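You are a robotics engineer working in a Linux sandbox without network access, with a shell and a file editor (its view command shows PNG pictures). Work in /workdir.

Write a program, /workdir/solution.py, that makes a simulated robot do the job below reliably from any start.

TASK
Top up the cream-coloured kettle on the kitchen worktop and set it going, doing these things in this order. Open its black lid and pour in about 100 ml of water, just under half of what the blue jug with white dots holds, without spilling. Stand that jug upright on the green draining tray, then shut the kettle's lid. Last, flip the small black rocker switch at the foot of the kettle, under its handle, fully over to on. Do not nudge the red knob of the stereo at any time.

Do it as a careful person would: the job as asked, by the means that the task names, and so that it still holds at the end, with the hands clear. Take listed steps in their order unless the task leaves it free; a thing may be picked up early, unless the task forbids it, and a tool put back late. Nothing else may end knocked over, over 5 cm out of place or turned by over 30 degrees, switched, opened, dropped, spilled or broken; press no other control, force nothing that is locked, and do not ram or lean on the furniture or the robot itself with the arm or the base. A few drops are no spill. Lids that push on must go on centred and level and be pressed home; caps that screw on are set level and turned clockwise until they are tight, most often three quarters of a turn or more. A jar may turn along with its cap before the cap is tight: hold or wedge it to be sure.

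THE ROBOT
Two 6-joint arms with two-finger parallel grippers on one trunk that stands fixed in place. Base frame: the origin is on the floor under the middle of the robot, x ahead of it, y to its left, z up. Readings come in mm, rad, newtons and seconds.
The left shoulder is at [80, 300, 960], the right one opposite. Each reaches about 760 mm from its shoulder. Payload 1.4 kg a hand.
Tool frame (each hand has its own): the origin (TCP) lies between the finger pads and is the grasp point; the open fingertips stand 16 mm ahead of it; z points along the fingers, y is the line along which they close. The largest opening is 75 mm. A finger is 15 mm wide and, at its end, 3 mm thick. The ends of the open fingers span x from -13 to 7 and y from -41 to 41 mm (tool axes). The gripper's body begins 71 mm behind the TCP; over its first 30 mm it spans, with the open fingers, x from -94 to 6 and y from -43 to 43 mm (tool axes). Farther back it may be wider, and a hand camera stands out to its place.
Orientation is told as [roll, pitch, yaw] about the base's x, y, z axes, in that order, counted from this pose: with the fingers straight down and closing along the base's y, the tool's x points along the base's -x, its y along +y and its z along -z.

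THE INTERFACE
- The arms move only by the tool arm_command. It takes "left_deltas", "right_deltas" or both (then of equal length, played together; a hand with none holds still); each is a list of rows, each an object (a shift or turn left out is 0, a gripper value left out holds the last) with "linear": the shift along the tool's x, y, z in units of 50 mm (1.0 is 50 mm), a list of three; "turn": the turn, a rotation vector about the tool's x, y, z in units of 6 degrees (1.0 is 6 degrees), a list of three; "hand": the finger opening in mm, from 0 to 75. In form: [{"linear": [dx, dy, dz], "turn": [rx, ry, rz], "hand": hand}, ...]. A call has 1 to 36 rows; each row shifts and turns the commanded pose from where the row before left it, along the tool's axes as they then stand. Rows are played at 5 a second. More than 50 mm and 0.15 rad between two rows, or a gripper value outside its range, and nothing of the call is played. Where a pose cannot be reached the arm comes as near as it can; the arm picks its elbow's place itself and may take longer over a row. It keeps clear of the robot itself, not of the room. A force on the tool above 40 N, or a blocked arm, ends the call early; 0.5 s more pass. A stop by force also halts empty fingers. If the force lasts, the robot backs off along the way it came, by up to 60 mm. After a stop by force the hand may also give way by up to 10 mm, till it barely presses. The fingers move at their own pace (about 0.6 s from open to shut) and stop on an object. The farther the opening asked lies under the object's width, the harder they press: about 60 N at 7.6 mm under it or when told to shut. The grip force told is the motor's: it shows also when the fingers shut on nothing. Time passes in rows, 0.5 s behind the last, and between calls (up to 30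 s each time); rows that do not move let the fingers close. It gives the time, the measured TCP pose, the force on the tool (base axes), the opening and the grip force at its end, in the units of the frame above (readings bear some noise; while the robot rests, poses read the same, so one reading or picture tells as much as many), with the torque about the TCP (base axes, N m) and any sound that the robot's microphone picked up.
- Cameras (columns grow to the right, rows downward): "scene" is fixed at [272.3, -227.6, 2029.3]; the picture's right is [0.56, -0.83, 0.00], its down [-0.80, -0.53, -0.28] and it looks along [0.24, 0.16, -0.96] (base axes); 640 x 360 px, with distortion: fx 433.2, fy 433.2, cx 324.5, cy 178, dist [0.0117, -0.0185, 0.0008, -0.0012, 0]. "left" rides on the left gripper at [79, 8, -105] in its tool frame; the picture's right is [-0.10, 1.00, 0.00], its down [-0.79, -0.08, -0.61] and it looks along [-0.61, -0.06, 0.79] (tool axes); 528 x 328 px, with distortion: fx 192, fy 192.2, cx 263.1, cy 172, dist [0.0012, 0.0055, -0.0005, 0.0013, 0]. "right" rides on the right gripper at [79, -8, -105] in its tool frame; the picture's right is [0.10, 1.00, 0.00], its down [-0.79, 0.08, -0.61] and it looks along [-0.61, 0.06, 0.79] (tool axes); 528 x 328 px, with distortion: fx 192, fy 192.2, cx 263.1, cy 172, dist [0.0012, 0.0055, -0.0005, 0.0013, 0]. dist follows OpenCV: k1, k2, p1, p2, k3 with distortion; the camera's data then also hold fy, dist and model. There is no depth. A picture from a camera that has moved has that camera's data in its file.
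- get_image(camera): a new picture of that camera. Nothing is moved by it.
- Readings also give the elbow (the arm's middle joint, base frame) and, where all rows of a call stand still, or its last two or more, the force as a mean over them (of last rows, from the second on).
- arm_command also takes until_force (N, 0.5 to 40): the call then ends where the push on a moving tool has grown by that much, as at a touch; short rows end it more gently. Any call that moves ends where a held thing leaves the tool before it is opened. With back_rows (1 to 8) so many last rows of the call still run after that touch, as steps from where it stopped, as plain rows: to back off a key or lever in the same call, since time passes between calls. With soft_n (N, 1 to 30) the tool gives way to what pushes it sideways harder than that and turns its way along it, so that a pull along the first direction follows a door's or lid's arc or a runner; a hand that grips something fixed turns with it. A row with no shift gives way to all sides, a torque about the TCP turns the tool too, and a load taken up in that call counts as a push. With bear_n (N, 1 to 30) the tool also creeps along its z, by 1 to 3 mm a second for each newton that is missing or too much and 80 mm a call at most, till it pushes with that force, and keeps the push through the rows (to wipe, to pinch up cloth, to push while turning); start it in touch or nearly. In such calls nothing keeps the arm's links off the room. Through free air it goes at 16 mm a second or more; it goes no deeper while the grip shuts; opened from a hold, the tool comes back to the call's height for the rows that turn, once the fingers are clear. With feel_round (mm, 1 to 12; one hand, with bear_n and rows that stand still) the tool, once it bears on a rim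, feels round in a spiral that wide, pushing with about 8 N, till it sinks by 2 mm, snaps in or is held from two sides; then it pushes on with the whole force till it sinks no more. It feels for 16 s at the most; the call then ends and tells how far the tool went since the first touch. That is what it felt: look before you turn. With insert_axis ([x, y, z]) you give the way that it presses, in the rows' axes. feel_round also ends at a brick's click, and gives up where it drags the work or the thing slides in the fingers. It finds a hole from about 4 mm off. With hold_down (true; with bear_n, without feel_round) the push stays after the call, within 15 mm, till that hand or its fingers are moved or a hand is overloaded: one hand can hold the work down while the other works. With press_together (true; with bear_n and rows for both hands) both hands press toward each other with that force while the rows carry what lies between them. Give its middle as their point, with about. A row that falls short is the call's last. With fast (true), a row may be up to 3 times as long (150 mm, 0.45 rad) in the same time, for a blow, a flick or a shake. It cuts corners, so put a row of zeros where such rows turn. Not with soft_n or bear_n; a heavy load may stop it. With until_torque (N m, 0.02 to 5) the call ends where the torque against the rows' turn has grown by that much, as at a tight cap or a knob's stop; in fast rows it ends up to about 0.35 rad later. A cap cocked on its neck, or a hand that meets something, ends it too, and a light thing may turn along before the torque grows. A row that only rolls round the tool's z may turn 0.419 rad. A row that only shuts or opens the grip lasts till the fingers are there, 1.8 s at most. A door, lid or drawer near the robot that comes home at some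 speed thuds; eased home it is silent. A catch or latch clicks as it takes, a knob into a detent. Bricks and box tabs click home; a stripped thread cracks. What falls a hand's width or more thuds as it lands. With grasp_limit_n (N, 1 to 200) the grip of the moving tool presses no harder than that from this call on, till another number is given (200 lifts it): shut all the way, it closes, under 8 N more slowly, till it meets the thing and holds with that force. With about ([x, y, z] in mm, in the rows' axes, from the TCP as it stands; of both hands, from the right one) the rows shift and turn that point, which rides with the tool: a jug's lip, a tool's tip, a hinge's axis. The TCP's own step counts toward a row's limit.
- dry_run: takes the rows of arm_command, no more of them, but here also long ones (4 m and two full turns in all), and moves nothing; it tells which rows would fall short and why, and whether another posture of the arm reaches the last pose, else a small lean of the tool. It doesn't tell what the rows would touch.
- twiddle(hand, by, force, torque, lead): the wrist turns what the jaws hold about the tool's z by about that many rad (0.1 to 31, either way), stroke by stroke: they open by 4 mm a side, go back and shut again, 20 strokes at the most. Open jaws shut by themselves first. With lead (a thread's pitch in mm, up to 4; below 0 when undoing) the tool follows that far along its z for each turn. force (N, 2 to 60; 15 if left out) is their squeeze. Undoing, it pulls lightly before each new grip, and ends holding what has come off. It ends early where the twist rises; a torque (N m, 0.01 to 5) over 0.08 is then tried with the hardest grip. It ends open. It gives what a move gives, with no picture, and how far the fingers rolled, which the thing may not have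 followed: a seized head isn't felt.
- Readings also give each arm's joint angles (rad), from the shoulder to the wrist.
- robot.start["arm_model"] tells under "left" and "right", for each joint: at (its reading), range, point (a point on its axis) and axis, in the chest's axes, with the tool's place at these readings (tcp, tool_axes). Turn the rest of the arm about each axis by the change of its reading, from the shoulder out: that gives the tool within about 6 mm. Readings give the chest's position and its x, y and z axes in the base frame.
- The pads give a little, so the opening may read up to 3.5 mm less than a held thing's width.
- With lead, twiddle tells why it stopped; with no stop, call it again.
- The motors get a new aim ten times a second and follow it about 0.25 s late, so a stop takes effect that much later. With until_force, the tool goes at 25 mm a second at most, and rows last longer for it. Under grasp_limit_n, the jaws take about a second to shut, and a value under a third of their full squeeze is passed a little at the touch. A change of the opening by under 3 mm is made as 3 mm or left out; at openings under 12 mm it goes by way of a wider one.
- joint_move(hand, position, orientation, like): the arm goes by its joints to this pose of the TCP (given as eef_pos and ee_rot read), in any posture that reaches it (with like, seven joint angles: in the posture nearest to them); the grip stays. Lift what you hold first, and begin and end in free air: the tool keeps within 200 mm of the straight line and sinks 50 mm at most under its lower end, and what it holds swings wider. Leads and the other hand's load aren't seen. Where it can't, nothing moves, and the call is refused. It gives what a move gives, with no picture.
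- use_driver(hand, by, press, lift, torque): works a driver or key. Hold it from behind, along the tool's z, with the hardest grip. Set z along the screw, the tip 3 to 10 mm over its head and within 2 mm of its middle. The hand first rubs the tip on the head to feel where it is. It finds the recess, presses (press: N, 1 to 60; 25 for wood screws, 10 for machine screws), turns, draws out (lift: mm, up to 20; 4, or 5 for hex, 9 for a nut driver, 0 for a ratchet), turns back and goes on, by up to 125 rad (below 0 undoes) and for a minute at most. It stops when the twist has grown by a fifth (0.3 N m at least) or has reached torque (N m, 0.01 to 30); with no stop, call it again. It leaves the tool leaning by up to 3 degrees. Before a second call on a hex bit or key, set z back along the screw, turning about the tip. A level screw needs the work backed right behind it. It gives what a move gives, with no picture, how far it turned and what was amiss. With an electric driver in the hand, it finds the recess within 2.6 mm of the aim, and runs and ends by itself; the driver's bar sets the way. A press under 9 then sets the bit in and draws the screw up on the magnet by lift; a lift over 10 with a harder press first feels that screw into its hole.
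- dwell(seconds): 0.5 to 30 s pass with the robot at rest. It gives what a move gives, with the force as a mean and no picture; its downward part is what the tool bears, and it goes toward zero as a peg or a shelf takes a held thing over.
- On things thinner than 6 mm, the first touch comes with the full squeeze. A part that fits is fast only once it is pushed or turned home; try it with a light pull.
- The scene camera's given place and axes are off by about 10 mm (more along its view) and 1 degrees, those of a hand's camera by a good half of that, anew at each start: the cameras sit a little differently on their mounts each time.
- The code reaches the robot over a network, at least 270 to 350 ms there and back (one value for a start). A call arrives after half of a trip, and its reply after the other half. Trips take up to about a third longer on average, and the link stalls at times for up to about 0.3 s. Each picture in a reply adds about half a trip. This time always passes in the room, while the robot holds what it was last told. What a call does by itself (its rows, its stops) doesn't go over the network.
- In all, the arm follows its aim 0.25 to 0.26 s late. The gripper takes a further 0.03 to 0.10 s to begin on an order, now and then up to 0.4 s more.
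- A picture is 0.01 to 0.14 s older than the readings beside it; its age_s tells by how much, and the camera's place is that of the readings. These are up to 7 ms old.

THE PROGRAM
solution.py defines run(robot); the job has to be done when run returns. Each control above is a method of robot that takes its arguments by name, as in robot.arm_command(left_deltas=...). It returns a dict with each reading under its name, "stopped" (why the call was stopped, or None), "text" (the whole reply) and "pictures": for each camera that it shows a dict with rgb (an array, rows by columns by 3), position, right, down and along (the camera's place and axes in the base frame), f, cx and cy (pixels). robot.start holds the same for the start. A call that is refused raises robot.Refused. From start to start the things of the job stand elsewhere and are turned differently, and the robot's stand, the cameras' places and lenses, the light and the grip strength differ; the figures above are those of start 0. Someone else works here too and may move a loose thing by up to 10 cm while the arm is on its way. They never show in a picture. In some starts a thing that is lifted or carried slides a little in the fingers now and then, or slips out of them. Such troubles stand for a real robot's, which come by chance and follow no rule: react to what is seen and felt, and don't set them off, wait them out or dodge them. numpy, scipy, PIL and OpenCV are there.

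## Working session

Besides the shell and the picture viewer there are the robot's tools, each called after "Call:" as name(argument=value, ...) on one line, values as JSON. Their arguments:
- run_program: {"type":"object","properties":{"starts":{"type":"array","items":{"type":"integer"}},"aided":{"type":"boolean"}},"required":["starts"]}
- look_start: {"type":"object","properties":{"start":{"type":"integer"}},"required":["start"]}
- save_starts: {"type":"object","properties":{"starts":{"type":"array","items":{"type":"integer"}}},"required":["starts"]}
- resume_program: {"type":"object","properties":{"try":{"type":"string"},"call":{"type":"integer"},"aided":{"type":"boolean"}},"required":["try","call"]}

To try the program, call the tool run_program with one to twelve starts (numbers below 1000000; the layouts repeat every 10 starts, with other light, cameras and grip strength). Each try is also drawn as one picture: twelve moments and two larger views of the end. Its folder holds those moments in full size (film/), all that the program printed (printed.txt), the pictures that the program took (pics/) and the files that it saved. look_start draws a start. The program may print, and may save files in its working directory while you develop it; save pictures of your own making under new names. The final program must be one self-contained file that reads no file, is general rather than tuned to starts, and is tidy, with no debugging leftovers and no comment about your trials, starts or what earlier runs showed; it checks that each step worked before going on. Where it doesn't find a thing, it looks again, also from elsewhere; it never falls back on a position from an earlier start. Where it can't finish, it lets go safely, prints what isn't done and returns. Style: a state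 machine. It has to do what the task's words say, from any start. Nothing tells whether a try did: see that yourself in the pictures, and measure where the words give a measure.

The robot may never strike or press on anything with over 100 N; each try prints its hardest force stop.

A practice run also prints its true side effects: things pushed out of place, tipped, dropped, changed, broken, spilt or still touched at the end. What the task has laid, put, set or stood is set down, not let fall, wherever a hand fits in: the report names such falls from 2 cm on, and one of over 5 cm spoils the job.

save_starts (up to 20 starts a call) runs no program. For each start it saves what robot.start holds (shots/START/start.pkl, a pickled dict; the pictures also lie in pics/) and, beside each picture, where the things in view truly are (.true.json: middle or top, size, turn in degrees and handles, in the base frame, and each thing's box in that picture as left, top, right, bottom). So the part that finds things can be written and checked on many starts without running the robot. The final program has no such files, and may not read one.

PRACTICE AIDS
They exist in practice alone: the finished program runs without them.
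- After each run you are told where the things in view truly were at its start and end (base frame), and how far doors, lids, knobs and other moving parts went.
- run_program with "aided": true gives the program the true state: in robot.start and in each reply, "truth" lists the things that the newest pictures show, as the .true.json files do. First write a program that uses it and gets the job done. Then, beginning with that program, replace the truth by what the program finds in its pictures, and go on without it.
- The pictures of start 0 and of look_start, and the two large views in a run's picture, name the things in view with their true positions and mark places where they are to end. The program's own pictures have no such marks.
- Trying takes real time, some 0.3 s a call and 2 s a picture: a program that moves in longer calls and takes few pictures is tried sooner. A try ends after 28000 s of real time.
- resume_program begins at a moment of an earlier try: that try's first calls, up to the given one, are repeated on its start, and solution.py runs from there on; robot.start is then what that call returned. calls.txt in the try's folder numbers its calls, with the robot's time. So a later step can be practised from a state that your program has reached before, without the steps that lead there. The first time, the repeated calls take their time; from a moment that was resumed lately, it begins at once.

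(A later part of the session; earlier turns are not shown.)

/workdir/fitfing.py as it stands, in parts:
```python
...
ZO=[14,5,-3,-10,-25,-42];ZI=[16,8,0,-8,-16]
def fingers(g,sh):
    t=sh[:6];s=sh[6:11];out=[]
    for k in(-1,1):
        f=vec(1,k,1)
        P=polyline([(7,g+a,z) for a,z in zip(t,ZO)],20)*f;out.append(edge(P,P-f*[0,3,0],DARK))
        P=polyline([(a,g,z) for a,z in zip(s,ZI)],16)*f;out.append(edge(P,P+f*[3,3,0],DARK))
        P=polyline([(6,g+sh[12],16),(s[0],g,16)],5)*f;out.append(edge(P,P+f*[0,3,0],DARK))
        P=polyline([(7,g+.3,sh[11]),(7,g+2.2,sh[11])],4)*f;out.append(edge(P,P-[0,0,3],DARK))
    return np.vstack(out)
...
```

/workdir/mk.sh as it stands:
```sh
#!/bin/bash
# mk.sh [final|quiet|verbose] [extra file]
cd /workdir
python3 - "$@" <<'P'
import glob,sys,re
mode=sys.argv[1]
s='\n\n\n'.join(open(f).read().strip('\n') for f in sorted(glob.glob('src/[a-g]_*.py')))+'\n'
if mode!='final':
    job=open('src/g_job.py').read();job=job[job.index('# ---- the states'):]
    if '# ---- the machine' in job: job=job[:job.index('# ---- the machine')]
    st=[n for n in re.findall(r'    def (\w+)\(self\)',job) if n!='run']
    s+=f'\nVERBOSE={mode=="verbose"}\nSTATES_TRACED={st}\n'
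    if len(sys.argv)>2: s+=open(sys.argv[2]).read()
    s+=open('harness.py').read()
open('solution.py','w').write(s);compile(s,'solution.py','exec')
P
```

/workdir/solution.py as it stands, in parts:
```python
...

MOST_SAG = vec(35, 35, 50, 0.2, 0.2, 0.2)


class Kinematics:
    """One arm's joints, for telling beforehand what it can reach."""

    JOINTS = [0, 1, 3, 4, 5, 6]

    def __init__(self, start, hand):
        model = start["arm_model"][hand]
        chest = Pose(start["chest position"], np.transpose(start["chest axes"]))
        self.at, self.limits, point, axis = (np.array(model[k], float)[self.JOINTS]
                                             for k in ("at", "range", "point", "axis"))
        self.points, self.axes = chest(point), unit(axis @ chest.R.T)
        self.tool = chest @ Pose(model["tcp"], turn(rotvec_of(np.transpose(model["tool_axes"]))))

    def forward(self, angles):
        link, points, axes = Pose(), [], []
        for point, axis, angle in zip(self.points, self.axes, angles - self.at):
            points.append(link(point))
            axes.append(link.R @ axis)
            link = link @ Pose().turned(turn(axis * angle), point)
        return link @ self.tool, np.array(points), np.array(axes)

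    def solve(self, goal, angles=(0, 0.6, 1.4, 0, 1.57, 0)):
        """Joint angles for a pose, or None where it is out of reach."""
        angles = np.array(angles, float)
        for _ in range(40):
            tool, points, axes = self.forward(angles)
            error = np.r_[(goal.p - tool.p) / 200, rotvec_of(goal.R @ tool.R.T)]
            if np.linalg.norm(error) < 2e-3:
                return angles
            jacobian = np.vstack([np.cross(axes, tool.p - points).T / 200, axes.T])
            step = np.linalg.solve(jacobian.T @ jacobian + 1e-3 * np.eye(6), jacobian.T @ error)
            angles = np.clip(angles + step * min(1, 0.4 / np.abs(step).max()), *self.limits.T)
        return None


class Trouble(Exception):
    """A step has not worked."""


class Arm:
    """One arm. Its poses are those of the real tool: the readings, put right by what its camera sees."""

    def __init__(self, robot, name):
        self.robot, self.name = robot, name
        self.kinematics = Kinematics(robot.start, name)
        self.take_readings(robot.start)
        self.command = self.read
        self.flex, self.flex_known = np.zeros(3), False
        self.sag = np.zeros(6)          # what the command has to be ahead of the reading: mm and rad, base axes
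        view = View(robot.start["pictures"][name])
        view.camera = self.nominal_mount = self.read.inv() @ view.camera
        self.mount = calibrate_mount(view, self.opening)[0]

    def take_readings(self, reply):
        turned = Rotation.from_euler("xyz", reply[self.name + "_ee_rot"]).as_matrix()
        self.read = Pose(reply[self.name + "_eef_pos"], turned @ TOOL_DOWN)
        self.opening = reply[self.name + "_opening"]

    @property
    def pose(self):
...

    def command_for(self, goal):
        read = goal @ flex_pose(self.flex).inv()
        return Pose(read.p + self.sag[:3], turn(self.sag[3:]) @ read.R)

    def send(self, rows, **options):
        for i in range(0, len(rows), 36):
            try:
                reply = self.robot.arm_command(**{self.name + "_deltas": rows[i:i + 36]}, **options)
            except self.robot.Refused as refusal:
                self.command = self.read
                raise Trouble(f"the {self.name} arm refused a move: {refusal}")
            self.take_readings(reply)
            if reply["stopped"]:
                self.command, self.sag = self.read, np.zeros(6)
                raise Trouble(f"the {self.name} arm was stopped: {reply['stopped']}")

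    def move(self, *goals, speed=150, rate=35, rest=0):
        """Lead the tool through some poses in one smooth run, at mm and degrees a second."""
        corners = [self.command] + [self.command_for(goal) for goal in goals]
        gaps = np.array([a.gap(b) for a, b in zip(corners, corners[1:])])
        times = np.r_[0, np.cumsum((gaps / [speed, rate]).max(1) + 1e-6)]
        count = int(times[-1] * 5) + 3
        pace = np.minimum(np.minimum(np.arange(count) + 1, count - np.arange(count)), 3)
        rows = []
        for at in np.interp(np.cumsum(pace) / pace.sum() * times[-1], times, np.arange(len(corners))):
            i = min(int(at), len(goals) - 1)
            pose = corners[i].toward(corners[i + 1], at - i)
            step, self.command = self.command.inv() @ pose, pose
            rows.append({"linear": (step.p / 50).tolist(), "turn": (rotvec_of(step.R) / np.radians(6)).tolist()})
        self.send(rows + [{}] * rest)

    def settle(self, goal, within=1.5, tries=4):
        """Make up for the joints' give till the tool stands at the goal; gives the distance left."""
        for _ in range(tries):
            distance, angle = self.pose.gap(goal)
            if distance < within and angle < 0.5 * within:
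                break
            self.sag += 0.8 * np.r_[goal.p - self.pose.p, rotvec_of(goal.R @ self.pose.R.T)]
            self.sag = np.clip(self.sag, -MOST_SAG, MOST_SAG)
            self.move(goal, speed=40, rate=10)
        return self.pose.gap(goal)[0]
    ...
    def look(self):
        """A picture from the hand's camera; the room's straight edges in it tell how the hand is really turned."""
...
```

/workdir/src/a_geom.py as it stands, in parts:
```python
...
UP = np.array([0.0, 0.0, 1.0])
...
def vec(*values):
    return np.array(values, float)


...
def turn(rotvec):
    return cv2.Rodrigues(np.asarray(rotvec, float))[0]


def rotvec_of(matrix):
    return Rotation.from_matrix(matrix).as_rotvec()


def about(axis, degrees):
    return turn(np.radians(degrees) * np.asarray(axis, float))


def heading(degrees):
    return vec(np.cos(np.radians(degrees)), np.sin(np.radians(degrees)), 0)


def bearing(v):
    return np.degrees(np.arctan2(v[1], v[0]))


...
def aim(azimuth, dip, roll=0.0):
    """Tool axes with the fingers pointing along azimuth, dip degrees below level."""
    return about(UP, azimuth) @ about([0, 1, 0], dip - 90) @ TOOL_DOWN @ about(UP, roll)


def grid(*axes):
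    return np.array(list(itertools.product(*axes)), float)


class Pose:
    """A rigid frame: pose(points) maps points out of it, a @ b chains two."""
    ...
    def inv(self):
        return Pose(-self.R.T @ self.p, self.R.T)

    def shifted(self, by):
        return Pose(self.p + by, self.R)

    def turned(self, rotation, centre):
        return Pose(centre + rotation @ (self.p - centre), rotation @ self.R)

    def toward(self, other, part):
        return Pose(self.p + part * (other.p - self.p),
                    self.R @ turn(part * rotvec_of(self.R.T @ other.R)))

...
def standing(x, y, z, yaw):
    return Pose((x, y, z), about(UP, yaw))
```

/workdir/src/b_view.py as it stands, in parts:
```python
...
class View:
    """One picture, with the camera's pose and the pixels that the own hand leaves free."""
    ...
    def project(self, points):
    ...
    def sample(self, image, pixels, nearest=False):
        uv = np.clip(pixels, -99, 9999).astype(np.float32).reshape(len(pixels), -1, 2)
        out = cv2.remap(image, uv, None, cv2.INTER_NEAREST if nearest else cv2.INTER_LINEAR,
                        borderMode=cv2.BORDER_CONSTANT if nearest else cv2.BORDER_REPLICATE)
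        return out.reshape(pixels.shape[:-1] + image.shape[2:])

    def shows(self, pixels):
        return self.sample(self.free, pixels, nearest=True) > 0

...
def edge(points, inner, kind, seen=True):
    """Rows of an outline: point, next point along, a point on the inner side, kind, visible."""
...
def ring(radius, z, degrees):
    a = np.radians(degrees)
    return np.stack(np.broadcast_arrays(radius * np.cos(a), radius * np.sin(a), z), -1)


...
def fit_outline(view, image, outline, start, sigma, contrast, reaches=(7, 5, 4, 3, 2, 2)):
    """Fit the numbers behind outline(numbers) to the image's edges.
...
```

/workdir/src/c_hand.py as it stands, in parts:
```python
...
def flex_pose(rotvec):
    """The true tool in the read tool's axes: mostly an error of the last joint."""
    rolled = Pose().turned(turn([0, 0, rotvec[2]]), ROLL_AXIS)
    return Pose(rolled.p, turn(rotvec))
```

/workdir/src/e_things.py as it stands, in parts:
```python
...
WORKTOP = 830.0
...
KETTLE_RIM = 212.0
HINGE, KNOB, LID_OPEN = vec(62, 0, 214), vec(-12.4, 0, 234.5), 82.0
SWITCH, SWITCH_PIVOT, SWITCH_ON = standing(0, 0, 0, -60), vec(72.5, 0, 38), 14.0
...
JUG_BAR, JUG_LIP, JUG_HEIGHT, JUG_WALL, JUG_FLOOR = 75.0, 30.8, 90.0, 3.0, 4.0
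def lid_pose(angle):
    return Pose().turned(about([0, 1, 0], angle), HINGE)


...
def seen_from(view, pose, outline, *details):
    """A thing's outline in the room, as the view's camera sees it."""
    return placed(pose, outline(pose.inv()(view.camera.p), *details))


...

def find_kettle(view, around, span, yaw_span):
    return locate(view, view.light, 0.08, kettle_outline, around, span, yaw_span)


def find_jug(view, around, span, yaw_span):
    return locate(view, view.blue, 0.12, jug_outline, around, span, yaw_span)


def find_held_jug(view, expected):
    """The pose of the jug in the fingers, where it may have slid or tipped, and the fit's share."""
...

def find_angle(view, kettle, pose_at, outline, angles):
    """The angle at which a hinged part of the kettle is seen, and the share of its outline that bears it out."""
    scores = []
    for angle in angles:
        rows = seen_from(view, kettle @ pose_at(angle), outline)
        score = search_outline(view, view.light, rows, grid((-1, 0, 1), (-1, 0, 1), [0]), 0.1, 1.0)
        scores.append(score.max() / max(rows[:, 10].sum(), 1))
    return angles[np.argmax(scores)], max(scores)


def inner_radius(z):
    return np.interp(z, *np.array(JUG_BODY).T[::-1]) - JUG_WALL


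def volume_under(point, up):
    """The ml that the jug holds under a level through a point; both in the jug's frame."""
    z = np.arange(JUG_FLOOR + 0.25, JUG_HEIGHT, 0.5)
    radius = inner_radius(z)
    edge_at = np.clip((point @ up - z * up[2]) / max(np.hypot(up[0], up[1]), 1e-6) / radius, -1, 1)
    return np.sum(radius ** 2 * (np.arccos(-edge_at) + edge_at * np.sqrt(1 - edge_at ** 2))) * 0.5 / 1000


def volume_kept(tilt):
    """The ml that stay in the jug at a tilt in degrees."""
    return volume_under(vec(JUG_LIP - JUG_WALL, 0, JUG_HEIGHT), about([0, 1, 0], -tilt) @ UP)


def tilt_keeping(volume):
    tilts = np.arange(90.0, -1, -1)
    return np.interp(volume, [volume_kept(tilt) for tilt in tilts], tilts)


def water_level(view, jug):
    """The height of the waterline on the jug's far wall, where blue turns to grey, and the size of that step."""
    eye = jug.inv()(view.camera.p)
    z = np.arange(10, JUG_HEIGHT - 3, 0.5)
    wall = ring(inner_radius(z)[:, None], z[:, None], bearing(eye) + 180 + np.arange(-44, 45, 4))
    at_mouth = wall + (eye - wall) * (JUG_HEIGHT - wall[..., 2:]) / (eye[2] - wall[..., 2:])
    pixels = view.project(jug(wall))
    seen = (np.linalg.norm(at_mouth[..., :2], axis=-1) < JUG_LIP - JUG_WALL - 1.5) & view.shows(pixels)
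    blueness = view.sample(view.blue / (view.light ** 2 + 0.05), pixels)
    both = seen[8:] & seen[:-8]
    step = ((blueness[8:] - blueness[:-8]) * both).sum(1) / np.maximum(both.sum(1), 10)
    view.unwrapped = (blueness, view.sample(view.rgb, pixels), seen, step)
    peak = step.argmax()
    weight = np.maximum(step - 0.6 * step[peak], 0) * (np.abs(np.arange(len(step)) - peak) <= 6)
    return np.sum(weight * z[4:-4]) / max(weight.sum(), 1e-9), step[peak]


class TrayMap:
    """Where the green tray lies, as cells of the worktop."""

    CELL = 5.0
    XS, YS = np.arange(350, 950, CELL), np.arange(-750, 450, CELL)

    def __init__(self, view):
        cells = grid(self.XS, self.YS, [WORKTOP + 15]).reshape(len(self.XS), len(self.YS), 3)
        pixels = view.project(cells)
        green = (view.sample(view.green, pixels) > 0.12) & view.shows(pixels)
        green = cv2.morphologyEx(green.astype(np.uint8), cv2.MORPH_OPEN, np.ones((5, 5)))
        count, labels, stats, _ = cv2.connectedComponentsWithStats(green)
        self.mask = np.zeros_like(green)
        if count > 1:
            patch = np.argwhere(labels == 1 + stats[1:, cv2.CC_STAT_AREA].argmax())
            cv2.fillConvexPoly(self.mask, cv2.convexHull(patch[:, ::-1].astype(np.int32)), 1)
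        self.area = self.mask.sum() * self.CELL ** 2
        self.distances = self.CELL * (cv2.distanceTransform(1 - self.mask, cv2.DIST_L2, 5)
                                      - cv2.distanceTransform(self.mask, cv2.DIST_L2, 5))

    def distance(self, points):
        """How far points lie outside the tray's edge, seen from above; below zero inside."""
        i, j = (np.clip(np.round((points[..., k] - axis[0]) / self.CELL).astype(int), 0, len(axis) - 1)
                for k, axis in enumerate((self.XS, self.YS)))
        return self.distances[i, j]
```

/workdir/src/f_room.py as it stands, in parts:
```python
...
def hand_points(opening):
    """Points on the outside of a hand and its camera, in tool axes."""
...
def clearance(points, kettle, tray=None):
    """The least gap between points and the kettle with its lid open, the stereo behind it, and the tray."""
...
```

```bash
cd /workdir && cp -r src src_v1 && python3 - <<'P'
s=open('src/d_arm.py').read()
s=s.replace('''MOST_SAG = vec(35, 35, 50, 0.2, 0.2, 0.2)
''','''MOST_TRIM = vec(22, 22, 25, 0.08, 0.08, 0.08)
''')
s=s.replace('''    JOINTS = [0, 1, 3, 4, 5, 6]
''','''    JOINTS = [0, 1, 3, 4, 5, 6]
    STIFFNESS = 1000 * vec(80, 80, 80, 10, 10, 10)      # N mm a radian
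''')
s=s.replace('''        return None


class Trouble''','''        return None

    def against(self, pose, angles, weight, centre):
        """Where the soft joints have to aim so that the tool stands at a pose under a weight."""
        solved = self.solve(pose, angles)
        angles = angles if solved is None else solved
        tool, points, axes = self.forward(angles)
        torques = weight * np.cross(axes, tool(centre) - points) @ UP
        return self.forward(angles + torques / self.STIFFNESS)[0] @ tool.inv() @ pose


class Trouble''')
i=s.index("        self.sag = np.zeros(6) ");j=s.index("        view = View(robot.start")
s=s[:i]+'''        self.trim = np.zeros(6)         # what the command is ahead to beat the friction: mm and rad, base axes
        self.load, self.load_centre = 0.0, np.zeros(3)
'''+s[j:]
s=s.replace('''        self.opening = reply[self.name + "_opening"]
''','''        self.opening = reply[self.name + "_opening"]
        self.angles = np.array(reply[self.name + "_joint angles"])[Kinematics.JOINTS]
''')
i=s.index("    def command_for");j=s.index("    def fingers")
s=s[:i]+'''    def command_for(self, goal):
        read = goal @ flex_pose(self.flex).inv()
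        if self.load:
            read = self.kinematics.against(read, self.angles, self.load, self.load_centre)
        return Pose(read.p + self.trim[:3], turn(self.trim[3:]) @ read.R)

    def send(self, rows, **options):
        """Play rows; tells whether all of them were within reach."""
        reached = True
        for i in range(0, len(rows), 36):
            try:
                reply = self.robot.arm_command(**{self.name + "_deltas": rows[i:i + 36]}, **options)
            except self.robot.Refused as refusal:
                self.command = self.command_for(self.pose)
                raise Trouble(f"the {self.name} arm refused a move: {refusal}")
            self.take_readings(reply)
            if reply["stopped"]:
                self.command, self.trim = self.read, np.zeros(6)
                raise Trouble(f"the {self.name} arm was stopped: {reply['stopped']}")
            reached = reached and "out of reach" not in reply["text"]
        if not reached:
            self.trim = np.zeros(6)
            self.command = self.command_for(self.pose)
        return reached

    def move(self, *goals, speed=150, rate=35):
        """Lead the tool through some poses in one smooth run, at mm and degrees a second."""
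        self.trim *= np.exp(-(self.pose.gap(goals[-1])[0] / 100) ** 2)
        corners = [self.command] + [self.command_for(goal) for goal in goals]
        gaps = np.array([a.gap(b) for a, b in zip(corners, corners[1:])])
        times = np.r_[0, np.cumsum((gaps / [speed, rate]).max(1) + 1e-6)]
        count = int(times[-1] * 5) + 3
        pace = np.minimum(np.minimum(np.arange(count) + 1, count - np.arange(count)), 3)
        rows = []
        for at in np.interp(np.cumsum(pace) / pace.sum() * times[-1], times, np.arange(len(corners))):
            i = min(int(at), len(goals) - 1)
            pose = corners[i].toward(corners[i + 1], at - i)
            step, self.command = self.command.inv() @ pose, pose
            rows.append({"linear": (step.p / 50).tolist(), "turn": (rotvec_of(step.R) / np.radians(6)).tolist()})
        return self.send(rows)

    def settle(self, goal, within=2.0, tries=4):
        """Make up for the joints' friction till the tool stands at the goal; gives the distance left."""
        for _ in range(tries):
            distance, angle = self.pose.gap(goal)
            if distance < within and angle < 0.5 * within:
                break
            self.trim += 0.8 * np.r_[goal.p - self.pose.p, rotvec_of(goal.R @ self.pose.R.T)]
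            self.trim = np.clip(self.trim, -MOST_TRIM, MOST_TRIM)
            if not self.move(goal, speed=40, rate=10):
                break
        return self.pose.gap(goal)[0]

    def reach(self, *goals, within=2.0, **pace):
        self.move(*goals, **pace)
        if self.settle(goals[-1], within) > within + 8:
            raise Trouble(f"the {self.name} hand does not get where it should")

'''+s[j:]
open('src/d_arm.py','w').write(s)

s=open('src/e_things.py').read()
i=s.index("def water_level");j=s.index("class TrayMap")
s=s[:i]+'''def water_level(view, jug):
    """The height of the waterline on the jug's far wall, where blue turns to grey, and the size of that step."""
    eye = jug.inv()(view.camera.p)
    z = np.arange(10, JUG_HEIGHT - 8, 0.5)
    wall = ring(inner_radius(z)[:, None], z[:, None], bearing(eye) + 180 + np.arange(-60, 61, 4))
    at_mouth = wall + (eye - wall) * (JUG_HEIGHT - wall[..., 2:]) / (eye[2] - wall[..., 2:])
    pixels = view.project(jug(wall))
    seen = (np.linalg.norm(at_mouth[..., :2], axis=-1) < JUG_LIP - JUG_WALL - 1.5) & view.shows(pixels)
    blueness = view.sample(view.blue / (view.light ** 2 + 0.05), pixels)
    both = seen[8:] & seen[:-8]
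    step = ((blueness[8:] - blueness[:-8]) * both).sum(1) / np.maximum(both.sum(1), 10)
    peak = step.argmax()
    weight = np.maximum(step - 0.6 * step[peak], 0) * (np.abs(np.arange(len(step)) - peak) <= 6)
    return np.sum(weight * z[4:-4]) / max(weight.sum(), 1e-9), step[peak]


'''+s[j:]
s=s.replace('''def find_angle(''','''def jug_from_above(view, jug):
    """The jug's pose fitted anew with the camera's lean left free, for measuring inside it."""
    def pose_of(n):
        return Pose().turned(turn(np.radians(n[4:])), view.camera.p) @ standing(*n[:4])

    numbers, share, _ = fit_outline(view, view.blue, lambda n: seen_from(view, pose_of(n), jug_outline),
                                    np.r_[jug.p, jug.yaw, 0, 0, 0], [5, 5, 5, 6, 2, 2, 2], 0.12, (6, 4, 3, 2, 2))
    return pose_of(numbers), share


def find_angle(''')
open('src/e_things.py','w').write(s)
P
cat > src/g_job.py <<'P'
# ------------------------------------------------------------------ a hand at work

PARKED = {"left": Pose((320, 340, 1050), aim(0, 60)), "right": Pose((330, -370, 1050), aim(0, 60))}
LOOKOUTS = {"left": [Pose((370, 170, 1070), aim(0, 52)), Pose((370, 60, 1080), aim(5, 55)),
                     Pose((360, 280, 1090), aim(-20, 55))],
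            "right": [Pose((380, -220, 1060), aim(12, 54)), Pose((390, -100, 1080), aim(0, 56)),
                      Pose((400, -340, 1060), aim(25, 52))]}


def backed(pose, distance):
    return pose @ Pose((0, 0, -distance))


def handle_hold(dip, depth=13, height=57, slant=0):
    """The tool on the jug's handle, in the jug's frame, with the TCP depth mm past the bar."""
    return Pose(vec(JUG_BAR, 0, height) + depth * heading(180 + slant), aim(180 + slant, dip))


def jug_weight(ml):
    return 1.6 + 0.0098 * ml


class Hand(Arm):
    """An arm with the things' poses as it has seen them: each arm has small errors of its own."""

    def __init__(self, robot, name):
        super().__init__(robot, name)
        self.kettle = self.jug = None
        self.held = None        # the jug in the tool's frame while it is carried
        self.trail = []         # the poses that the jug has been carried through

    def park(self):
        self.move(PARKED[self.name])

    def see_kettle(self, view, span=20, yaw_span=8):
        kettle, share = find_kettle(view, self.kettle, span, yaw_span)
        if share > 0.55:
            self.kettle = kettle
        return share > 0.55

    def see_jug(self, view, span=20, yaw_span=8):
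        jug, share = find_jug(view, self.jug, span, yaw_span)
        if share > 0.42:
            self.jug = jug
        return share > 0.42

    def face_jug(self, hold, opening):
        """Bring the open fingers round the jug's handle, having seen from close by that it is still there."""
        self.fingers(opening)
        for _ in range(3):
            before = self.jug
            self.reach(backed(self.jug @ hold, 52), within=4)
            view = self.look()
            self.see_kettle(view, 10)
            if not self.see_jug(view):
                break
            if self.jug.gap(before)[0] < 15:
                self.reach(backed(self.jug @ hold, 28), within=3, speed=60)
                return self.reach(self.jug @ hold, within=3, speed=35)
        raise Trouble("the jug is not where it was")

    def see_held_jug(self):
        view = self.look()
        jug, share = find_held_jug(view, self.pose @ self.held)
        if self.opening < 5 or share < 0.3:
            self.held, self.load = None, 0.0
            raise Trouble("the jug has left the fingers")
        self.held = self.pose.inv() @ jug
        return jug

    def tool_for(self, jug):
        return jug @ self.held.inv()

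    def carry(self, *poses, speed=70, rate=15):
        self.trail += poses
        self.move(*map(self.tool_for, poses), speed=speed, rate=rate)

    def pick_up(self, hold, height, ml):
        self.face_jug(hold, 40)
        if not 6 < self.fingers(0) < 18:
            raise Trouble("the jug's handle is not between the fingers")
        self.held, self.trail = hold.inv(), []
        self.load, self.load_centre = jug_weight(ml), self.held(vec(8, 0, 35))
        self.move(self.tool_for(self.jug.shifted((height + 16) * UP)), self.tool_for(self.jug.shifted(height * UP)),
                  speed=40, rate=10)
        self.trail = [self.jug.shifted(height * UP)]
        self.see_held_jug()

    def put_down(self, place):
        self.move(self.tool_for(place.shifted(28 * UP)), speed=50, rate=15)
        self.see_held_jug()
        self.reach(self.tool_for(place.shifted(14 * UP)), within=4, speed=25, rate=10)
        self.move(self.tool_for(place), speed=15)
        self.load, self.trim = 0.0, np.zeros(6)
        self.move(self.tool_for(place.shifted(-2 * UP)), speed=20, rate=5)
        self.fingers(40)
        self.jug, self.held = place, None
        self.move(backed(self.pose, 55), speed=50)


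# ------------------------------------------------------------------ the job

WANTED_ML, SHORT_ML = 100.0, 15.0
TRAY_FLOOR = 7.0
GAUGE_VIEWS = [Pose((54, -24, 149), aim(0, 40, 75)), Pose((25, -42, 150), aim(15, 40, 90)),
               Pose((6, 51, 139), aim(45, 40, -75))]


class Job:
    """A state machine: each state is a method that does one step, checks it and names the next state."""

    def __init__(self, robot):
        self.robot = robot
        self.left, self.right = Hand(robot, "left"), Hand(robot, "right")
        self.tray = None                # as the right hand sees it
        self.first_ml = self.now_ml = None
        self.pours = 0

    # ---- the kettle and its lid

    def front_view(self, side=30):
        """The left hand stands before the kettle and looks at all of it."""
        left = self.left
        left.move(Pose(left.kettle.p + [-185, side, 225], aim(-side / 3.5, 48)))
        view = left.look()
        if not (left.see_kettle(view) or left.see_kettle(view, 120, 45)):
            raise Trouble("the kettle is not where it was")
        return view

    def knob_hold(self, angle):
        return self.left.kettle @ lid_pose(angle) @ Pose(KNOB + [0, -2, 1.5], aim(80, 18))

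    def lid_angle(self, view):
        return find_angle(view, self.left.kettle, lid_pose, lid_outline, np.arange(-3, 88.0))

    def swing_lid(self, start, end):
        left = self.left
        left.fingers(55)
        left.reach(backed(self.knob_hold(start), 130), backed(self.knob_hold(start), 65), within=4)
        if not left.see_kettle(left.look(), 12):
            raise Trouble("the kettle is not seen before its lid")
        left.reach(backed(self.knob_hold(start), 30), speed=60)
        left.reach(self.knob_hold(start), speed=40, within=2.5)
        if not 17 < left.fingers(0, 25) < 28:
            raise Trouble("the lid's knob is not between the fingers")
        left.move(*(self.knob_hold(angle) for angle in np.linspace(start, end, 12)[1:]), speed=40, rate=22)
        left.fingers(50)
        left.move(backed(self.knob_hold(end), 70), speed=70)
        return self.lid_angle(left.look())

    # ---- the jug

    def gap(self, tool, opening, back=70):
        """The right hand's clearance at a pose and on its way in."""
        points = np.vstack([backed(tool, b)(hand_points(opening)) for b in range(0, back + 1, 10)])
        kettle = self.right.kettle
        return min(clearance(points, kettle, self.tray), points[:, 2].min() - kettle.p[2])

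    def station(self):
        """A free place at the front of the worktop, where a hand's camera can hang before the edge."""
        kettle = self.right.kettle
        places = [standing(*kettle.p + [-68, y, 0], 184) for y in range(-200, -139, 10)]
        return max(places, key=lambda place: clearance(
            np.vstack([place(JUG_POINTS), (place @ handle_hold(3))(hand_points(40))]), kettle, self.tray))

    def pouring_pose(self, tilt):
        """The jug over the kettle, tipped to the left hand's right with its lip as low as it safely goes."""
        azimuth = 22
        way = heading(azimuth - 90)
        height = np.interp(tilt, (0, 25, 45, 65, 90), (125, 114, 88, 60, 48))
        lip = self.left.kettle(vec(-5, 0, KETTLE_RIM + height)) - 17 * way
        upright = standing(*lip - JUG_LIP * way - JUG_HEIGHT * UP, azimuth + 180)
        return upright.turned(about(np.cross(UP, way), tilt), lip)

    def tip(self, start, end, rate):
        left = self.left
        left.load = min(left.load, jug_weight(volume_kept(end)))
        left.move(*(left.tool_for(self.pouring_pose(tilt)) for tilt in np.linspace(start, end, 7)[1:]),
                  speed=40, rate=rate)

    # ---- the states

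    def find_kettle(self):
        left = self.left
        for lookout in LOOKOUTS["left"]:
            left.move(lookout)
            left.kettle = standing(650, 130, WORKTOP + 5, -90)
            if left.see_kettle(left.look(), 200, 60):
                return "open_lid"
        raise Trouble("the kettle is not seen")

    def open_lid(self):
        self.front_view()
        angle, share = self.swing_lid(0, LID_OPEN - 1)
        if angle < 72:
            raise Trouble("the lid is not open")
        self.left.move(backed(self.knob_hold(LID_OPEN), 140), PARKED["left"])
        return "find_jug"

    def find_jug(self):
        right = self.right
        for lookout in LOOKOUTS["right"]:
            right.move(lookout)
            view = right.look()
            right.kettle, self.tray = right.kettle or self.left.kettle, TrayMap(view)
            if right.see_kettle(view, 50) and self.tray.area > 40000:
                right.jug = standing(650, -100, right.kettle.p[2], 180)
                if right.see_jug(view, 250, 90):
                    return "free_handle"
        raise Trouble("the jug or the tray is not seen")

    def free_handle(self):
        """Where the hand has no room to grip the handle squarely, take it from the side and swing it out."""
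        right = self.right
        if self.gap(right.jug @ handle_hold(35), 40) > 14:
            return "fetch_jug"
        holds = [handle_hold(dip, -3, height, slant) for dip in (28, 32, 36) for height in (58, 64)
                 for slant in (-45, -35, 25, 35, 45)]
        hold = max(holds, key=lambda h: self.gap(right.jug @ h, 32))
        right.face_jug(hold, 32)
        if not 6 < right.fingers(0, 6) < 26:
            raise Trouble("the jug's handle is not between the fingers")
        swung = right.jug @ standing(0, 0, 0, 28 * np.sign(-hold.R[1, 2]))
        goal = (right.jug @ hold).shifted(swung(vec(JUG_BAR, 0, 0)) - right.jug(vec(JUG_BAR, 0, 0)))
        right.trim = np.zeros(6)
        right.move(goal, speed=20)
        right.settle(goal, 4, 1)
        right.fingers(36)
        right.move(backed(right.pose, 55), speed=50)
        right.jug = swung
        if not right.see_jug(right.look(), 30, 30):
            raise Trouble("the jug is not where it was")
        return "fetch_jug"

    def fetch_jug(self):
        right = self.right
        right.pick_up(handle_hold(35), 42, self.now_ml or 170)
        lifted, station = right.trail[0], self.station()
        lane = min(right.kettle.p[1] - 208, lifted.p[1])
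        right.carry(standing(lifted.p[0] - 15, lane, lifted.p[2], lifted.yaw),
                    standing(station.p[0] + 20, lane, lifted.p[2], station.yaw), speed=60)
        right.put_down(station)
        return "gauge"

    def gauge(self):
        right, levels = self.right, []
        via = Pose(right.jug.p + [-130, -10, 175], aim(10, 38))
        right.move(via)
        right.fingers(20)
        for stand in GAUGE_VIEWS:
            stand = stand.shifted(right.jug.p)
            right.reach(backed(stand, 70), stand, within=6)
            view = right.look()
            jug, share = jug_from_above(view, find_jug(view, right.jug, 30, 8)[0])
            levels.append(water_level(view, jug))
            right.move(backed(stand, 70))
        right.move(via)
        level = np.median([level for level, step in levels])
        self.now_ml = volume_under(level * UP, UP)
        self.first_ml = self.first_ml or self.now_ml
        if self.pours >= 1:
            return "stand_jug"
        right.park()
        return "pour"

    def pour(self):
        left = self.left
        left.jug = self.right.jug.shifted(left.kettle.p - self.right.kettle.p)
        via = Pose(left.jug.p + [-150, 0, 190], aim(0, 30))
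        left.move(via)
        left.see_jug(left.look(), 30)
        left.pick_up(handle_hold(3), 30, self.now_ml)
        station, kettle, upright = left.jug, left.kettle, self.pouring_pose(0)
        left.carry(standing(*kettle.p + [-95, -170, 100], station.yaw),
                   standing(*kettle.p + [-125, -90, 235], 188), standing(*kettle.p + [-115, 0, 255], 195), upright,
                   speed=80)
        left.see_held_jug()
        left.settle(left.tool_for(upright), 5)
        brim, final = tilt_keeping(self.now_ml) - 12, tilt_keeping(self.first_ml - WANTED_ML)
        self.tip(0, brim, 12)
        left.see_held_jug()
        left.settle(left.tool_for(self.pouring_pose(brim)), 4)
        self.pours += 1
        self.tip(brim, final - 5, 4)
        left.see_held_jug()
        left.settle(left.tool_for(self.pouring_pose(final - 5)), 3)
        self.tip(final - 5, final, 3)
        left.settle(left.tool_for(self.pouring_pose(final)), 3, 2)
        self.robot.dwell(seconds=4)
        left.see_held_jug()
        self.tip(final, 0, 20)
        left.carry(*left.trail[::-1], speed=80)
        left.put_down(station)
        left.move(via, PARKED["left"])
        return "gauge"

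    def stand_jug(self):
        right = self.right
        right.pick_up(handle_hold(36), 52, self.now_ml)
        lifted = right.trail[0]
        spots = grid(np.arange(540, 681, 10), np.arange(-560, 200, 10), [right.jug.p[2] + TRAY_FLOOR])
        merit = np.minimum(-self.tray.distance(spots), 95) - 0.05 * np.linalg.norm(spots - lifted.p, axis=1)
        place = standing(*spots[merit.argmax()], 180)
        right.carry(place.shifted(45 * UP))
        right.put_down(place)
        right.move(backed(right.pose, 60))
        if not right.see_jug(right.look()):
            raise Trouble("the jug does not stand on the tray")
        right.park()
        return "shut_lid"

    def shut_lid(self):
        self.front_view()
        self.swing_lid(LID_OPEN, -1)
        self.left.move(backed(self.knob_hold(0), 130))
        self.lid_angle(self.front_view(-50))
        return "switch_on"

    def switch_on(self):
        left = self.left
        view = self.front_view()
        find_angle(view, left.kettle, switch_pose, switch_outline, np.arange(-4, 20.0))
        left.fingers(0, 10)

        def over_switch(height):
            tip = (left.kettle @ SWITCH)(vec(116, 0, 41 + height))
            return Pose(tip - aim(15, 45) @ vec(6, 0, 15), aim(15, 45))

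        left.reach(backed(over_switch(25), 60), over_switch(25), within=3, speed=100)
        left.see_kettle(left.look(), 12)
        left.reach(over_switch(8), speed=30)
        for depth in (-4, -10, -16, -22, -28, -34):
            left.move(over_switch(depth), speed=15)
        left.move(over_switch(25), backed(over_switch(25), 60), speed=50)
        find_angle(self.front_view(), left.kettle, switch_pose, switch_outline, np.arange(-4, 20.0))
        left.park()
        return "done"

    # ---- the machine

    def run(self):
        for hand in (self.left, self.right):
            hand.park()
        state = "find_kettle"
        while state != "done":
            state = getattr(self, state)()


def run(robot):
    Job(robot).run()
P
cat > harness.py <<'P'

# ---- development harness
import pickle as _pk, traceback as _tb, builtins as _bi, time as _time
np.set_printoptions(precision=1,suppress=True,linewidth=220)
_LOG=[];_T={};_NOW={'t':0,'state':'','n':0};_F=[]
def _p(*a): _F.append(' '.join(map(str,a)))
class _Spy:
    def __init__(s,r): s.r=r;s.start=r.start;s.Refused=r.Refused
    def _do(s,f,**k):
        r=getattr(s.r,f)(**k);_NOW['n']+=1
        if 't' in r:_NOW['t']=r['t']
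        _T.update({t['name']:t for t in r.get('truth',[])});_NOW['r']=r
        ex=[l for l in r['text'].split('\n') if f in('arm_command','dwell') and l.strip() and not l.startswith(('left_','right_','chest','t:','stops so')) and 'joints allow' not in l]
        if ex:_p('   TEXT',_NOW['n'],str(ex)[:300])
        return r
    def arm_command(s,**k): return s._do('arm_command',**k)
    def get_image(s,**k): return s._do('get_image',**k)
    def dwell(s,**k): return s._do('dwell',**k)
    def dry_run(s,**k): return s._do('dry_run',**k)
def _fmt(x):
    if isinstance(x,Pose): return f'P({x.p} yaw {x.yaw:.1f} tilt {x.tilt:.1f})'
    if isinstance(x,tuple): return '('+', '.join(map(_fmt,x))+')'
    if isinstance(x,(float,np.floating)): return f'{x:.2f}'
    return str(x)
def _truth(n):
    t=_T.get(n)
    if not t:return ''
    if 'now' in t:return f" TRUE {t['now']}"
    c=vec(*t['centre'])-(31.3 if n=='kettle' else 22.5)*heading(t['yaw']);return f" TRUE {c[:2]} z {t['foot_top_z'][0]} yaw {t['yaw']} tilt {t['tilt']}"
def _trace(n,tn=None):
    f=globals()[n]
    def g(*a,**k):
        r=f(*a,**k);_p('  ',n,_fmt(r),_truth(tn(a) if callable(tn) else tn))
        if isinstance(a[0],View): _LOG[-1]['calls'].append((n,r,[x.__name__ if callable(x) else x for x in a[1:]]))
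        return r
    globals()[n]=g
_trace('find_kettle','kettle');_trace('find_jug','coffee bean jug');_trace('find_held_jug','coffee bean jug');_trace('water_level');_trace('jug_from_above')
_trace('find_angle',lambda a:'kettle lid' if a[2] is lid_pose else 'kettle switch')
_look=Arm.look
def _l(s):
    v=_look(s);_p(f"  look{len(_LOG)} {s.name} #{_NOW['n']} t={_NOW['t']} at",s.pose.p,'flex',np.degrees(s.flex),'open',s.opening)
    _LOG.append(dict(state=_NOW['state'],cam=s.name,pic=_NOW['r']['pictures'][s.name],camera=(v.camera.p,v.camera.R),tool=(s.pose.p,s.pose.R),opening=s.opening,T=dict(_T),calls=[],t=_NOW['t'],n=_NOW['n']));return v
Arm.look=_l
_move=Arm.move
def _m(s,*g,**k):
    r=_move(s,*g,**k)
    _p(f"    move {s.name[0]} #{_NOW['n']}",g[-1].p,'err',s.pose.p-g[-1].p,np.degrees(rotvec_of(s.pose.R@g[-1].R.T)),'trim',s.trim[:3],'lag %.0f'%s.command.gap(s.read)[0],'F',_NOW['r'][s.name+'_ft_force']);return r
Arm.move=_m
_fing=Arm.fingers
def _f(s,*a):
    r=_fing(s,*a)
    if a[0]==0:_p('   shut',r,_NOW['r'][s.name+'_gripper_force'])
    return r
Arm.fingers=_f
def _st(n):
    f=getattr(Job,n)
    def g(s):
        _p(f"== {n} #{_NOW['n']} t={_NOW['t']}");_NOW['state']=n
        try:r=f(s)
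        except Trouble as e: _p('   TROUBLE',e);raise
        if n=='gauge':_p('   ML',_fmt((s.first_ml,s.now_ml)))
        return r
    setattr(Job,n,g)
for _n in STATES_TRACED:_st(_n)
def _plain(x):
    if isinstance(x,Pose):return ('P',x.p,x.R)
    if isinstance(x,(tuple,list)):return type(x)(map(_plain,x))
    return x
_run=run
def run(robot):
    try:_run(_Spy(robot))
    except Exception:_p(_tb.format_exc());print('EXC',_tb.format_exc().strip().split('\n')[-1])
    _p('calls',_NOW['n'],'t',_NOW['t'],'cpu',_time.process_time())
    for e in _LOG:e['calls']=_plain(e['calls'])
    _pk.dump(_LOG,open('log.pkl','wb'));open('log.txt','w').write('\n'.join(_F)+'\n')
P
./mk.sh quiet && echo ok
```

```text
ok
```

Call:
run_program(starts=[0], aided=true)

```text
start 0: the program ran to its end; ended at 8 s after 4 calls; force stops 0; side effects: none; picture: runs/016_start0/film.png
truly, at the start (base frame, mm): kettle lid middle [611.0, 117.0, 1045.0], turned to -0.0 degrees (shut 0.0, open 82.0); coffee bean jug middle [676.0, -60.0, 875.0], turned 180.0 degrees; kettle middle [610.0, 89.0, 944.0], turned -90.0 degrees; draining tray middle [685.0, -338.0, 842.0], turned -58.0 degrees; kettle switch middle [513.0, 65.0, 868.0], turned to -0.0 degrees (shut 0.0, open 14.0); stereo power knob middle [727.0, 255.0, 1020.0], turned to 0.0 degrees (shut 0.0, open 70.0); honey jar middle [560.0, 380.0, 883.0], turned -120.0 degrees; honey jar lid middle [560.0, 380.0, 936.0], turned -120.0 degrees; far kitchen drawer middle [657.0, -360.0, 725.0], slid to 0.0 (shut 0.0, open 343.0); low crate middle [585.0, 470.0, 915.0], turned -90.0 degrees; kettle base middle [610.0, 120.0, 841.0], turned -90.0 degrees; cream tub middle [610.0, 540.0, 897.0], turned -140.0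 degrees; cream tub cap middle [610.0, 540.0, 957.0], turned -140.0 degrees; near kitchen drawer middle [657.0, 480.0, 725.0], slid to 0.0 (shut 0.0, open 343.0); near cassette flap middle [731.0, 225.0, 911.0], turned to -0.0 degrees (shut 0.0, open 38.0)
truly, at the end (base frame, mm): kettle lid middle [611.0, 117.0, 1045.0], turned to -0.0 degrees (shut 0.0, open 82.0); coffee bean jug middle [676.0, -60.0, 875.0], turned 180.0 degrees; kettle middle [610.0, 89.0, 944.0], turned -90.0 degrees; draining tray middle [685.0, -338.0, 842.0], turned -58.0 degrees; kettle switch middle [513.0, 65.0, 868.0], turned to -0.0 degrees (shut 0.0, open 14.0); stereo power knob middle [727.0, 255.0, 1020.0], turned to 0.0 degrees (shut 0.0, open 70.0); honey jar lid middle [560.0, 380.0, 936.0], turned -120.0 degrees; kettle base middle [610.0, 120.0, 841.0], turned -90.0 degrees; honey jar middle [560.0, 380.0, 883.0], turned -120.0 degrees; stereo volume knob middle [727.0, 160.0, 1020.0], turned to 0.0 degrees (shut 0.0, open 240.0); stereo tuning knob middle [727.0, 65.0, 1020.0], turned to 0.0 degrees (shut 0.0, open 270.0); near cassette flap middle [731.0, 225.0, 911.0], turned to -0.0 degrees (shut 0.0, open 38.0); far cassette flap middle [731.0, 95.0, 911.0], turned to -0.0 degrees (shut 0.0, open 38.0); low crate middle [585.0, 470.0, 915.0], turned -90.0 degrees
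truly, parts that move: kettle lid turns from 0 (shut) to 82 (open) degrees: -0 at the start, -0 to -0 on the way, -0 at the end; kettle switch turns from 0 (shut) to 14 (open) degrees: -0 at the start, -0 to -0 on the way, -0 at the end; stereo power knob turns from 0 (shut) to 70 (open) degrees: 0 at the start, 0 to 0 on the way, 0 at the end; far kitchen drawer slides from 0 (shut) to 343 (open) mm: 0 at the start, 0 to 0 on the way, 0 at the end; near kitchen drawer slides from 0 (shut) to 343 (open) mm: 0 at the start, 0 to 0 on the way, 0 at the end; near cassette flap turns from 0 (shut) to 38 (open) degrees: -0 at the start, -0 to -0 on the way, -0 at the end; stereo volume knob turns from 0 (shut) to 240 (open) degrees: 0 at the start, 0 to 0 on the way, 0 at the end; stereo tuning knob turns from 0 (shut) to 270 (open) degrees: 0 at the start, 0 to 0 on the way, 0 at the end
EXC AttributeError: 'Pose' object has no attribute '__name__'. Did you mean: '__ne__'?
```

```bash
cd /workdir && sed -i 's/x.__name__ if callable(x) else x for/getattr(x,"__name__",x) for/' harness.py && ./mk.sh quiet && echo ok
```

```text
ok
```

Call:
run_program(starts=[0], aided=true)

```text
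start 0: the program ran to its end; ended at 146 s after 67 calls; force stops 0; side effects: none; picture: runs/017_start0/film.png
truly, at the start (base frame, mm): kettle lid middle [611.0, 117.0, 1045.0], turned to -0.0 degrees (shut 0.0, open 82.0); coffee bean jug middle [676.0, -60.0, 875.0], turned 180.0 degrees; kettle middle [610.0, 89.0, 944.0], turned -90.0 degrees; draining tray middle [685.0, -338.0, 842.0], turned -58.0 degrees; kettle switch middle [513.0, 65.0, 868.0], turned to -0.0 degrees (shut 0.0, open 14.0); stereo power knob middle [727.0, 255.0, 1020.0], turned to 0.0 degrees (shut 0.0, open 70.0); honey jar middle [560.0, 380.0, 883.0], turned -120.0 degrees; honey jar lid middle [560.0, 380.0, 936.0], turned -120.0 degrees; far kitchen drawer middle [657.0, -360.0, 725.0], slid to 0.0 (shut 0.0, open 343.0); low crate middle [585.0, 470.0, 915.0], turned -90.0 degrees; kettle base middle [610.0, 120.0, 841.0], turned -90.0 degrees; cream tub middle [610.0, 540.0, 897.0], turned -140.0 degrees; cream tub cap middle [610.0, 540.0, 957.0], turned -140.0 degrees; near kitchen drawer middle [657.0, 480.0, 725.0], slid to 0.0 (shut 0.0, open 343.0); near cassette flap middle [731.0, 225.0, 911.0], turned to -0.0 degrees (shut 0.0, open 38.0)
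truly, at the end (base frame, mm): kettle lid middle [611.0, 67.0, 1102.0], turned to 81.8 degrees (shut 0.0, open 82.0); coffee bean jug middle [518.0, -80.0, 875.0], turned -173.0 degrees; kettle middle [610.0, 89.0, 944.0], turned -90.0 degrees; draining tray middle [685.0, -338.0, 842.0], turned -58.0 degrees; kettle switch middle [514.0, 65.0, 868.0], turned to 0.0 degrees (shut 0.0, open 14.0); stereo power knob middle [727.0, 255.0, 1020.0], turned to 0.0 degrees (shut 0.0, open 70.0); honey jar lid middle [560.0, 380.0, 936.0], turned -120.0 degrees; honey jar middle [560.0, 380.0, 883.0], turned -120.0 degrees; stereo tuning knob middle [727.0, 65.0, 1020.0], turned to 0.0 degrees (shut 0.0, open 270.0); low crate middle [585.0, 470.0, 915.0], turned -90.0 degrees; far kitchen drawer middle [657.0, -360.0, 725.0], slid to 0.0 (shut 0.0, open 343.0); cream tub cap middle [610.0, 540.0, 957.0], turned -140.0 degrees; kettle base middle [610.0, 120.0, 841.0], turned -90.0 degrees; far cassette flap middle [731.0, 95.0, 911.0], turned to -0.0 degrees (shut 0.0, open 38.0); cream tub middle [610.0, 540.0, 897.0], turned -140.0 degrees; middle kitchen drawer middle [657.0, 60.0, 725.0], slid to 0.0 (shut 0.0, open 343.0)
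truly, parts that move: kettle lid turns from 0 (shut) to 82 (open) degrees: -0 at the start, -0 to 81.8 on the way, 81.8 at the end; kettle switch turns from 0 (shut) to 14 (open) degrees: -0 at the start, -0 to -0 on the way, 0 at the end; stereo power knob turns from 0 (shut) to 70 (open) degrees: 0 at the start, 0 to 0 on the way, 0 at the end; far kitchen drawer slides from 0 (shut) to 343 (open) mm: 0 at the start, 0 to 0 on the way, 0 at the end; near kitchen drawer slides from 0 (shut) to 343 (open) mm: 0 at the start, 0 to 0 on the way, 0 at the end; near cassette flap turns from 0 (shut) to 38 (open) degrees: -0 at the start, -0 to -0 on the way, -0 at the end; stereo volume knob turns from 0 (shut) to 240 (open) degrees: 0 at the start, 0 to 0 on the way, 0 at the end; stereo tuning knob turns from 0 (shut) to 270 (open) degrees: 0 at the start, 0 to 0 on the way, 0 at the end
EXC <run_path>.Trouble: the right hand does not get where it should
```

```bash
cd /workdir && sed -n '/== fetch_jug/,/Traceback/p' runs/017_start0/log.txt | cut -c1-200
```

```text
== fetch_jug #33 t=67.5
    move r #35 [595.3 -94.5 932.5] err [ 0.1 -3.4  5.8] [ 0.  -1.3  0.4] trim [-0.5 -2.7 -1.3] lag 7 F [-4.9, -2.4, 0.3]
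    move r #36 [595.3 -94.5 932.5] err [-0.6 -3.1 -1. ] [-0.4  0.4 -0. ] trim [-0.6 -0.  -5.9] lag 6 F [-3.6, -0.9, -0.1]
  look7 right #37 t=72.9 at [594.3 -97.8 932.6] flex [ 0.9  3.4 -1.5] open 39.9
   find_kettle (P([607.  124.2 845.7] yaw -89.1 tilt 0.0), 0.77)  TRUE [610.  120.3] z 846.0 yaw -90.0 tilt 0
   find_jug (P([684.3 -33.5 844.8] yaw -148.0 tilt 0.0), 0.69)  TRUE [691.2 -35.4] z 830.0 yaw -136.0 tilt 0
    move r #38 [612.3 -78.4 917.9] err [-2.  -1.9 -1.6] [-0.4  0.7 -0.2] trim [-0.5 -0.  -5.4] lag 5 F [-7.1, -2.4, -0.6]
    move r #39 [612.3 -78.4 917.9] err [-0.8 -0.9 -0.5] [-0.2  0.5 -0.2] trim [ 1.1  1.5 -4.2] lag 5 F [-4.2, -1.3, 0.1]
    move r #40 [631.7 -66.3 901.8] err [-0.3 -1.1  0.4] [-0.   0.  -0.2] trim [ 1.   1.4 -3.8] lag 5 F [-5.1, -2.0, -0.1]
   shut 11.2 60.6
    move r #42 [631.7 -66.3 943.8] err [ 2.8  0.3 -2.3] [-0.1 -0.1 -0.3] trim [ 0.8  1.2 -3.2] lag 40 F [5.6, 1.5, -2.1]
  look8 right #43 t=84.7 at [633.7 -66.1 942.6] flex [ 1.2  3.4 -1.9] open 11.2
   find_held_jug (P([688.  -29.5 884.3] yaw -148.0 tilt 0.5), 0.84)  TRUE [693.9 -30.7] z 865.0 yaw -147.0 tilt 1
    move r #44 [493.3 -90.6 944.5] err [ 3.6  2.2 -0.4] [ 0.3 -0.7  0.3] trim [ 0.1  0.2 -0.4] lag 32 F [5.3, 2.3, -4.0]
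    move r #45 [473.3 -82.6 931.4] err [ 2.1  1.5 -2.2] [0.  0.1 0.4] trim [ 0.1  0.1 -0.4] lag 33 F [4.9, 2.5, -2.9]
  look9 right #46 t=91.7 at [474.6 -82.8 930.2] flex [ 2.1  2.2 -3.8] open 11.2
   find_held_jug (P([542.2 -76.6 873.4] yaw -176.3 tilt 1.9), 0.80)  TRUE [547.4 -79.6] z 855.0 yaw -174.0 tilt 3
    move r #47 [472.3 -84.1 917.3] err [2.  1.6 5.4] [-0.1 -0.9  0.1] trim [ 0.1  0.1 -0.4] lag 27 F [0.6, 1.2, 0.9]
    move r #48 [472.3 -84.1 917.3] err [0.8 1.3 2.7] [ 0.4 -0.5  0.3] trim [-1.5 -1.1 -4.7] lag 25 F [-1.5, -0.3, -1.7]
    move r #49 [472.3 -84.1 903.3] err [0.4 1.2 5. ] [ 0.6 -0.5  0.2] trim [-1.5 -1.1 -4.6] lag 23 F [2.4, 1.6, -1.7]
    move r #50 [472.3 -84.1 901.3] err [-3.2  0.5 -1.5] [-0.   0.4  0.6] trim [0. 0. 0.] lag 4 F [-3.4, -2.5, 0.4]
    move r #52 [424.1 -87.4 931.2] err [ 2.2  1.3 -1.9] [ 0.1 -0.4  0.3] trim [0. 0. 0.] lag 3 F [4.3, 2.5, -1.9]
== gauge #52 t=104.9
    move r #53 [ 409.   -85.8 1020.7] err [-1.1 -1.  -6.3] [-0.1  0.1 -0.2] trim [0. 0. 0.] lag 7 F [0.8, 0.8, -2.5]
    move r #55 [593.  -99.8 994.7] err [-3.7 -0.6  1.3] [ 0.2  0.2 -0.3] trim [0. 0. 0.] lag 4 F [-6.1, -2.3, 0.1]
  look10 right #56 t=112.5 at [ 587.3 -101.6  996.3] flex [ 2.5 -1.4 -3.5] open 19.9
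   find_jug (P([536.7 -78.8 843. ] yaw -177.9 tilt 0.0), 0.73)  TRUE [540.3 -77.3] z 830.0 yaw -173.0 tilt 0
   jug_from_above (P([536.7 -78.9 843. ] yaw -178.1 tilt 0.1), 0.72) 
   water_level (56.83, 0.26) 
    move r #57 [ 539.3  -99.8 1039.7] err [ 1.8 -1.  -2.2] [-0.2 -0.3 -0.2] trim [0. 0. 0.] lag 3 F [4.7, 1.4, 0.3]
    move r #58 [ 564.  -117.8  995.7] err [-5.5 -0.5  0.9] [-0.2 -0.1  0.3] trim [0. 0. 0.] lag 6 F [-4.9, -1.5, -1.1]
  look11 right #59 t=117.5 at [ 557.4 -119.1  996.8] flex [ 2.8 -1.4 -2.2] open 19.9
   find_jug (P([535.9 -79.2 844.3] yaw -172.6 tilt 0.0), 0.70)  TRUE [540.3 -77.3] z 830.0 yaw -173.0 tilt 0
   jug_from_above (P([535.9 -79.2 844.3] yaw -172.5 tilt 0.1), 0.70) 
   water_level (56.78, 0.31) 
    move r #60 [ 512.2 -131.7 1040.7] err [ 2.8  1.4 -2. ] [ 0.3  0.1 -0.3] trim [0. 0. 0.] lag 4 F [3.7, 0.4, 0.6]
   TEXT 61 ['right hand out of reach, approached as far as the arm can: row 6 (row 6: joint 6 at its end (1 is at the shoulder); short by 3.0 mm and 0.122 rad)']
    move r #61 [545.  -24.8 984.7] err [-32.7 -98.5  51.9] [-99.4 -57.9  98. ] trim [0. 0. 0.] lag 0 F [1.7, 0.2, 0.1]
    move r #64 [545.  -24.8 984.7] err [ -15.9 -174.7   24.8] [-74.8 -55.   97.3] trim [ 5.7  5.7 -6.5] lag 185 F [1.1, 0.9, 0.3]
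    move r #65 [545.  -24.8 984.7] err [ -19.1 -176.8   25. ] [-74.4 -55.3  98.4] trim [ 0.8  1.  -1.1] lag 181 F [-0.3, 0.3, -1.2]
    move r #66 [545.  -24.8 984.7] err [ -19.1 -176.7   25.4] [-74.4 -55.3  98.4] trim [ 0.6  0.9 -0.8] lag 181 F [0.3, 1.2, -1.0]
    move r #67 [545.  -24.8 984.7] err [ -19.1 -176.7   25.5] [-74.4 -55.3  98.4] trim [ 0.6  0.9 -0.8] lag 181 F [-1.4, 0.1, -1.4]
   TROUBLE the right hand does not get where it should
Traceback (most recent call last):
```

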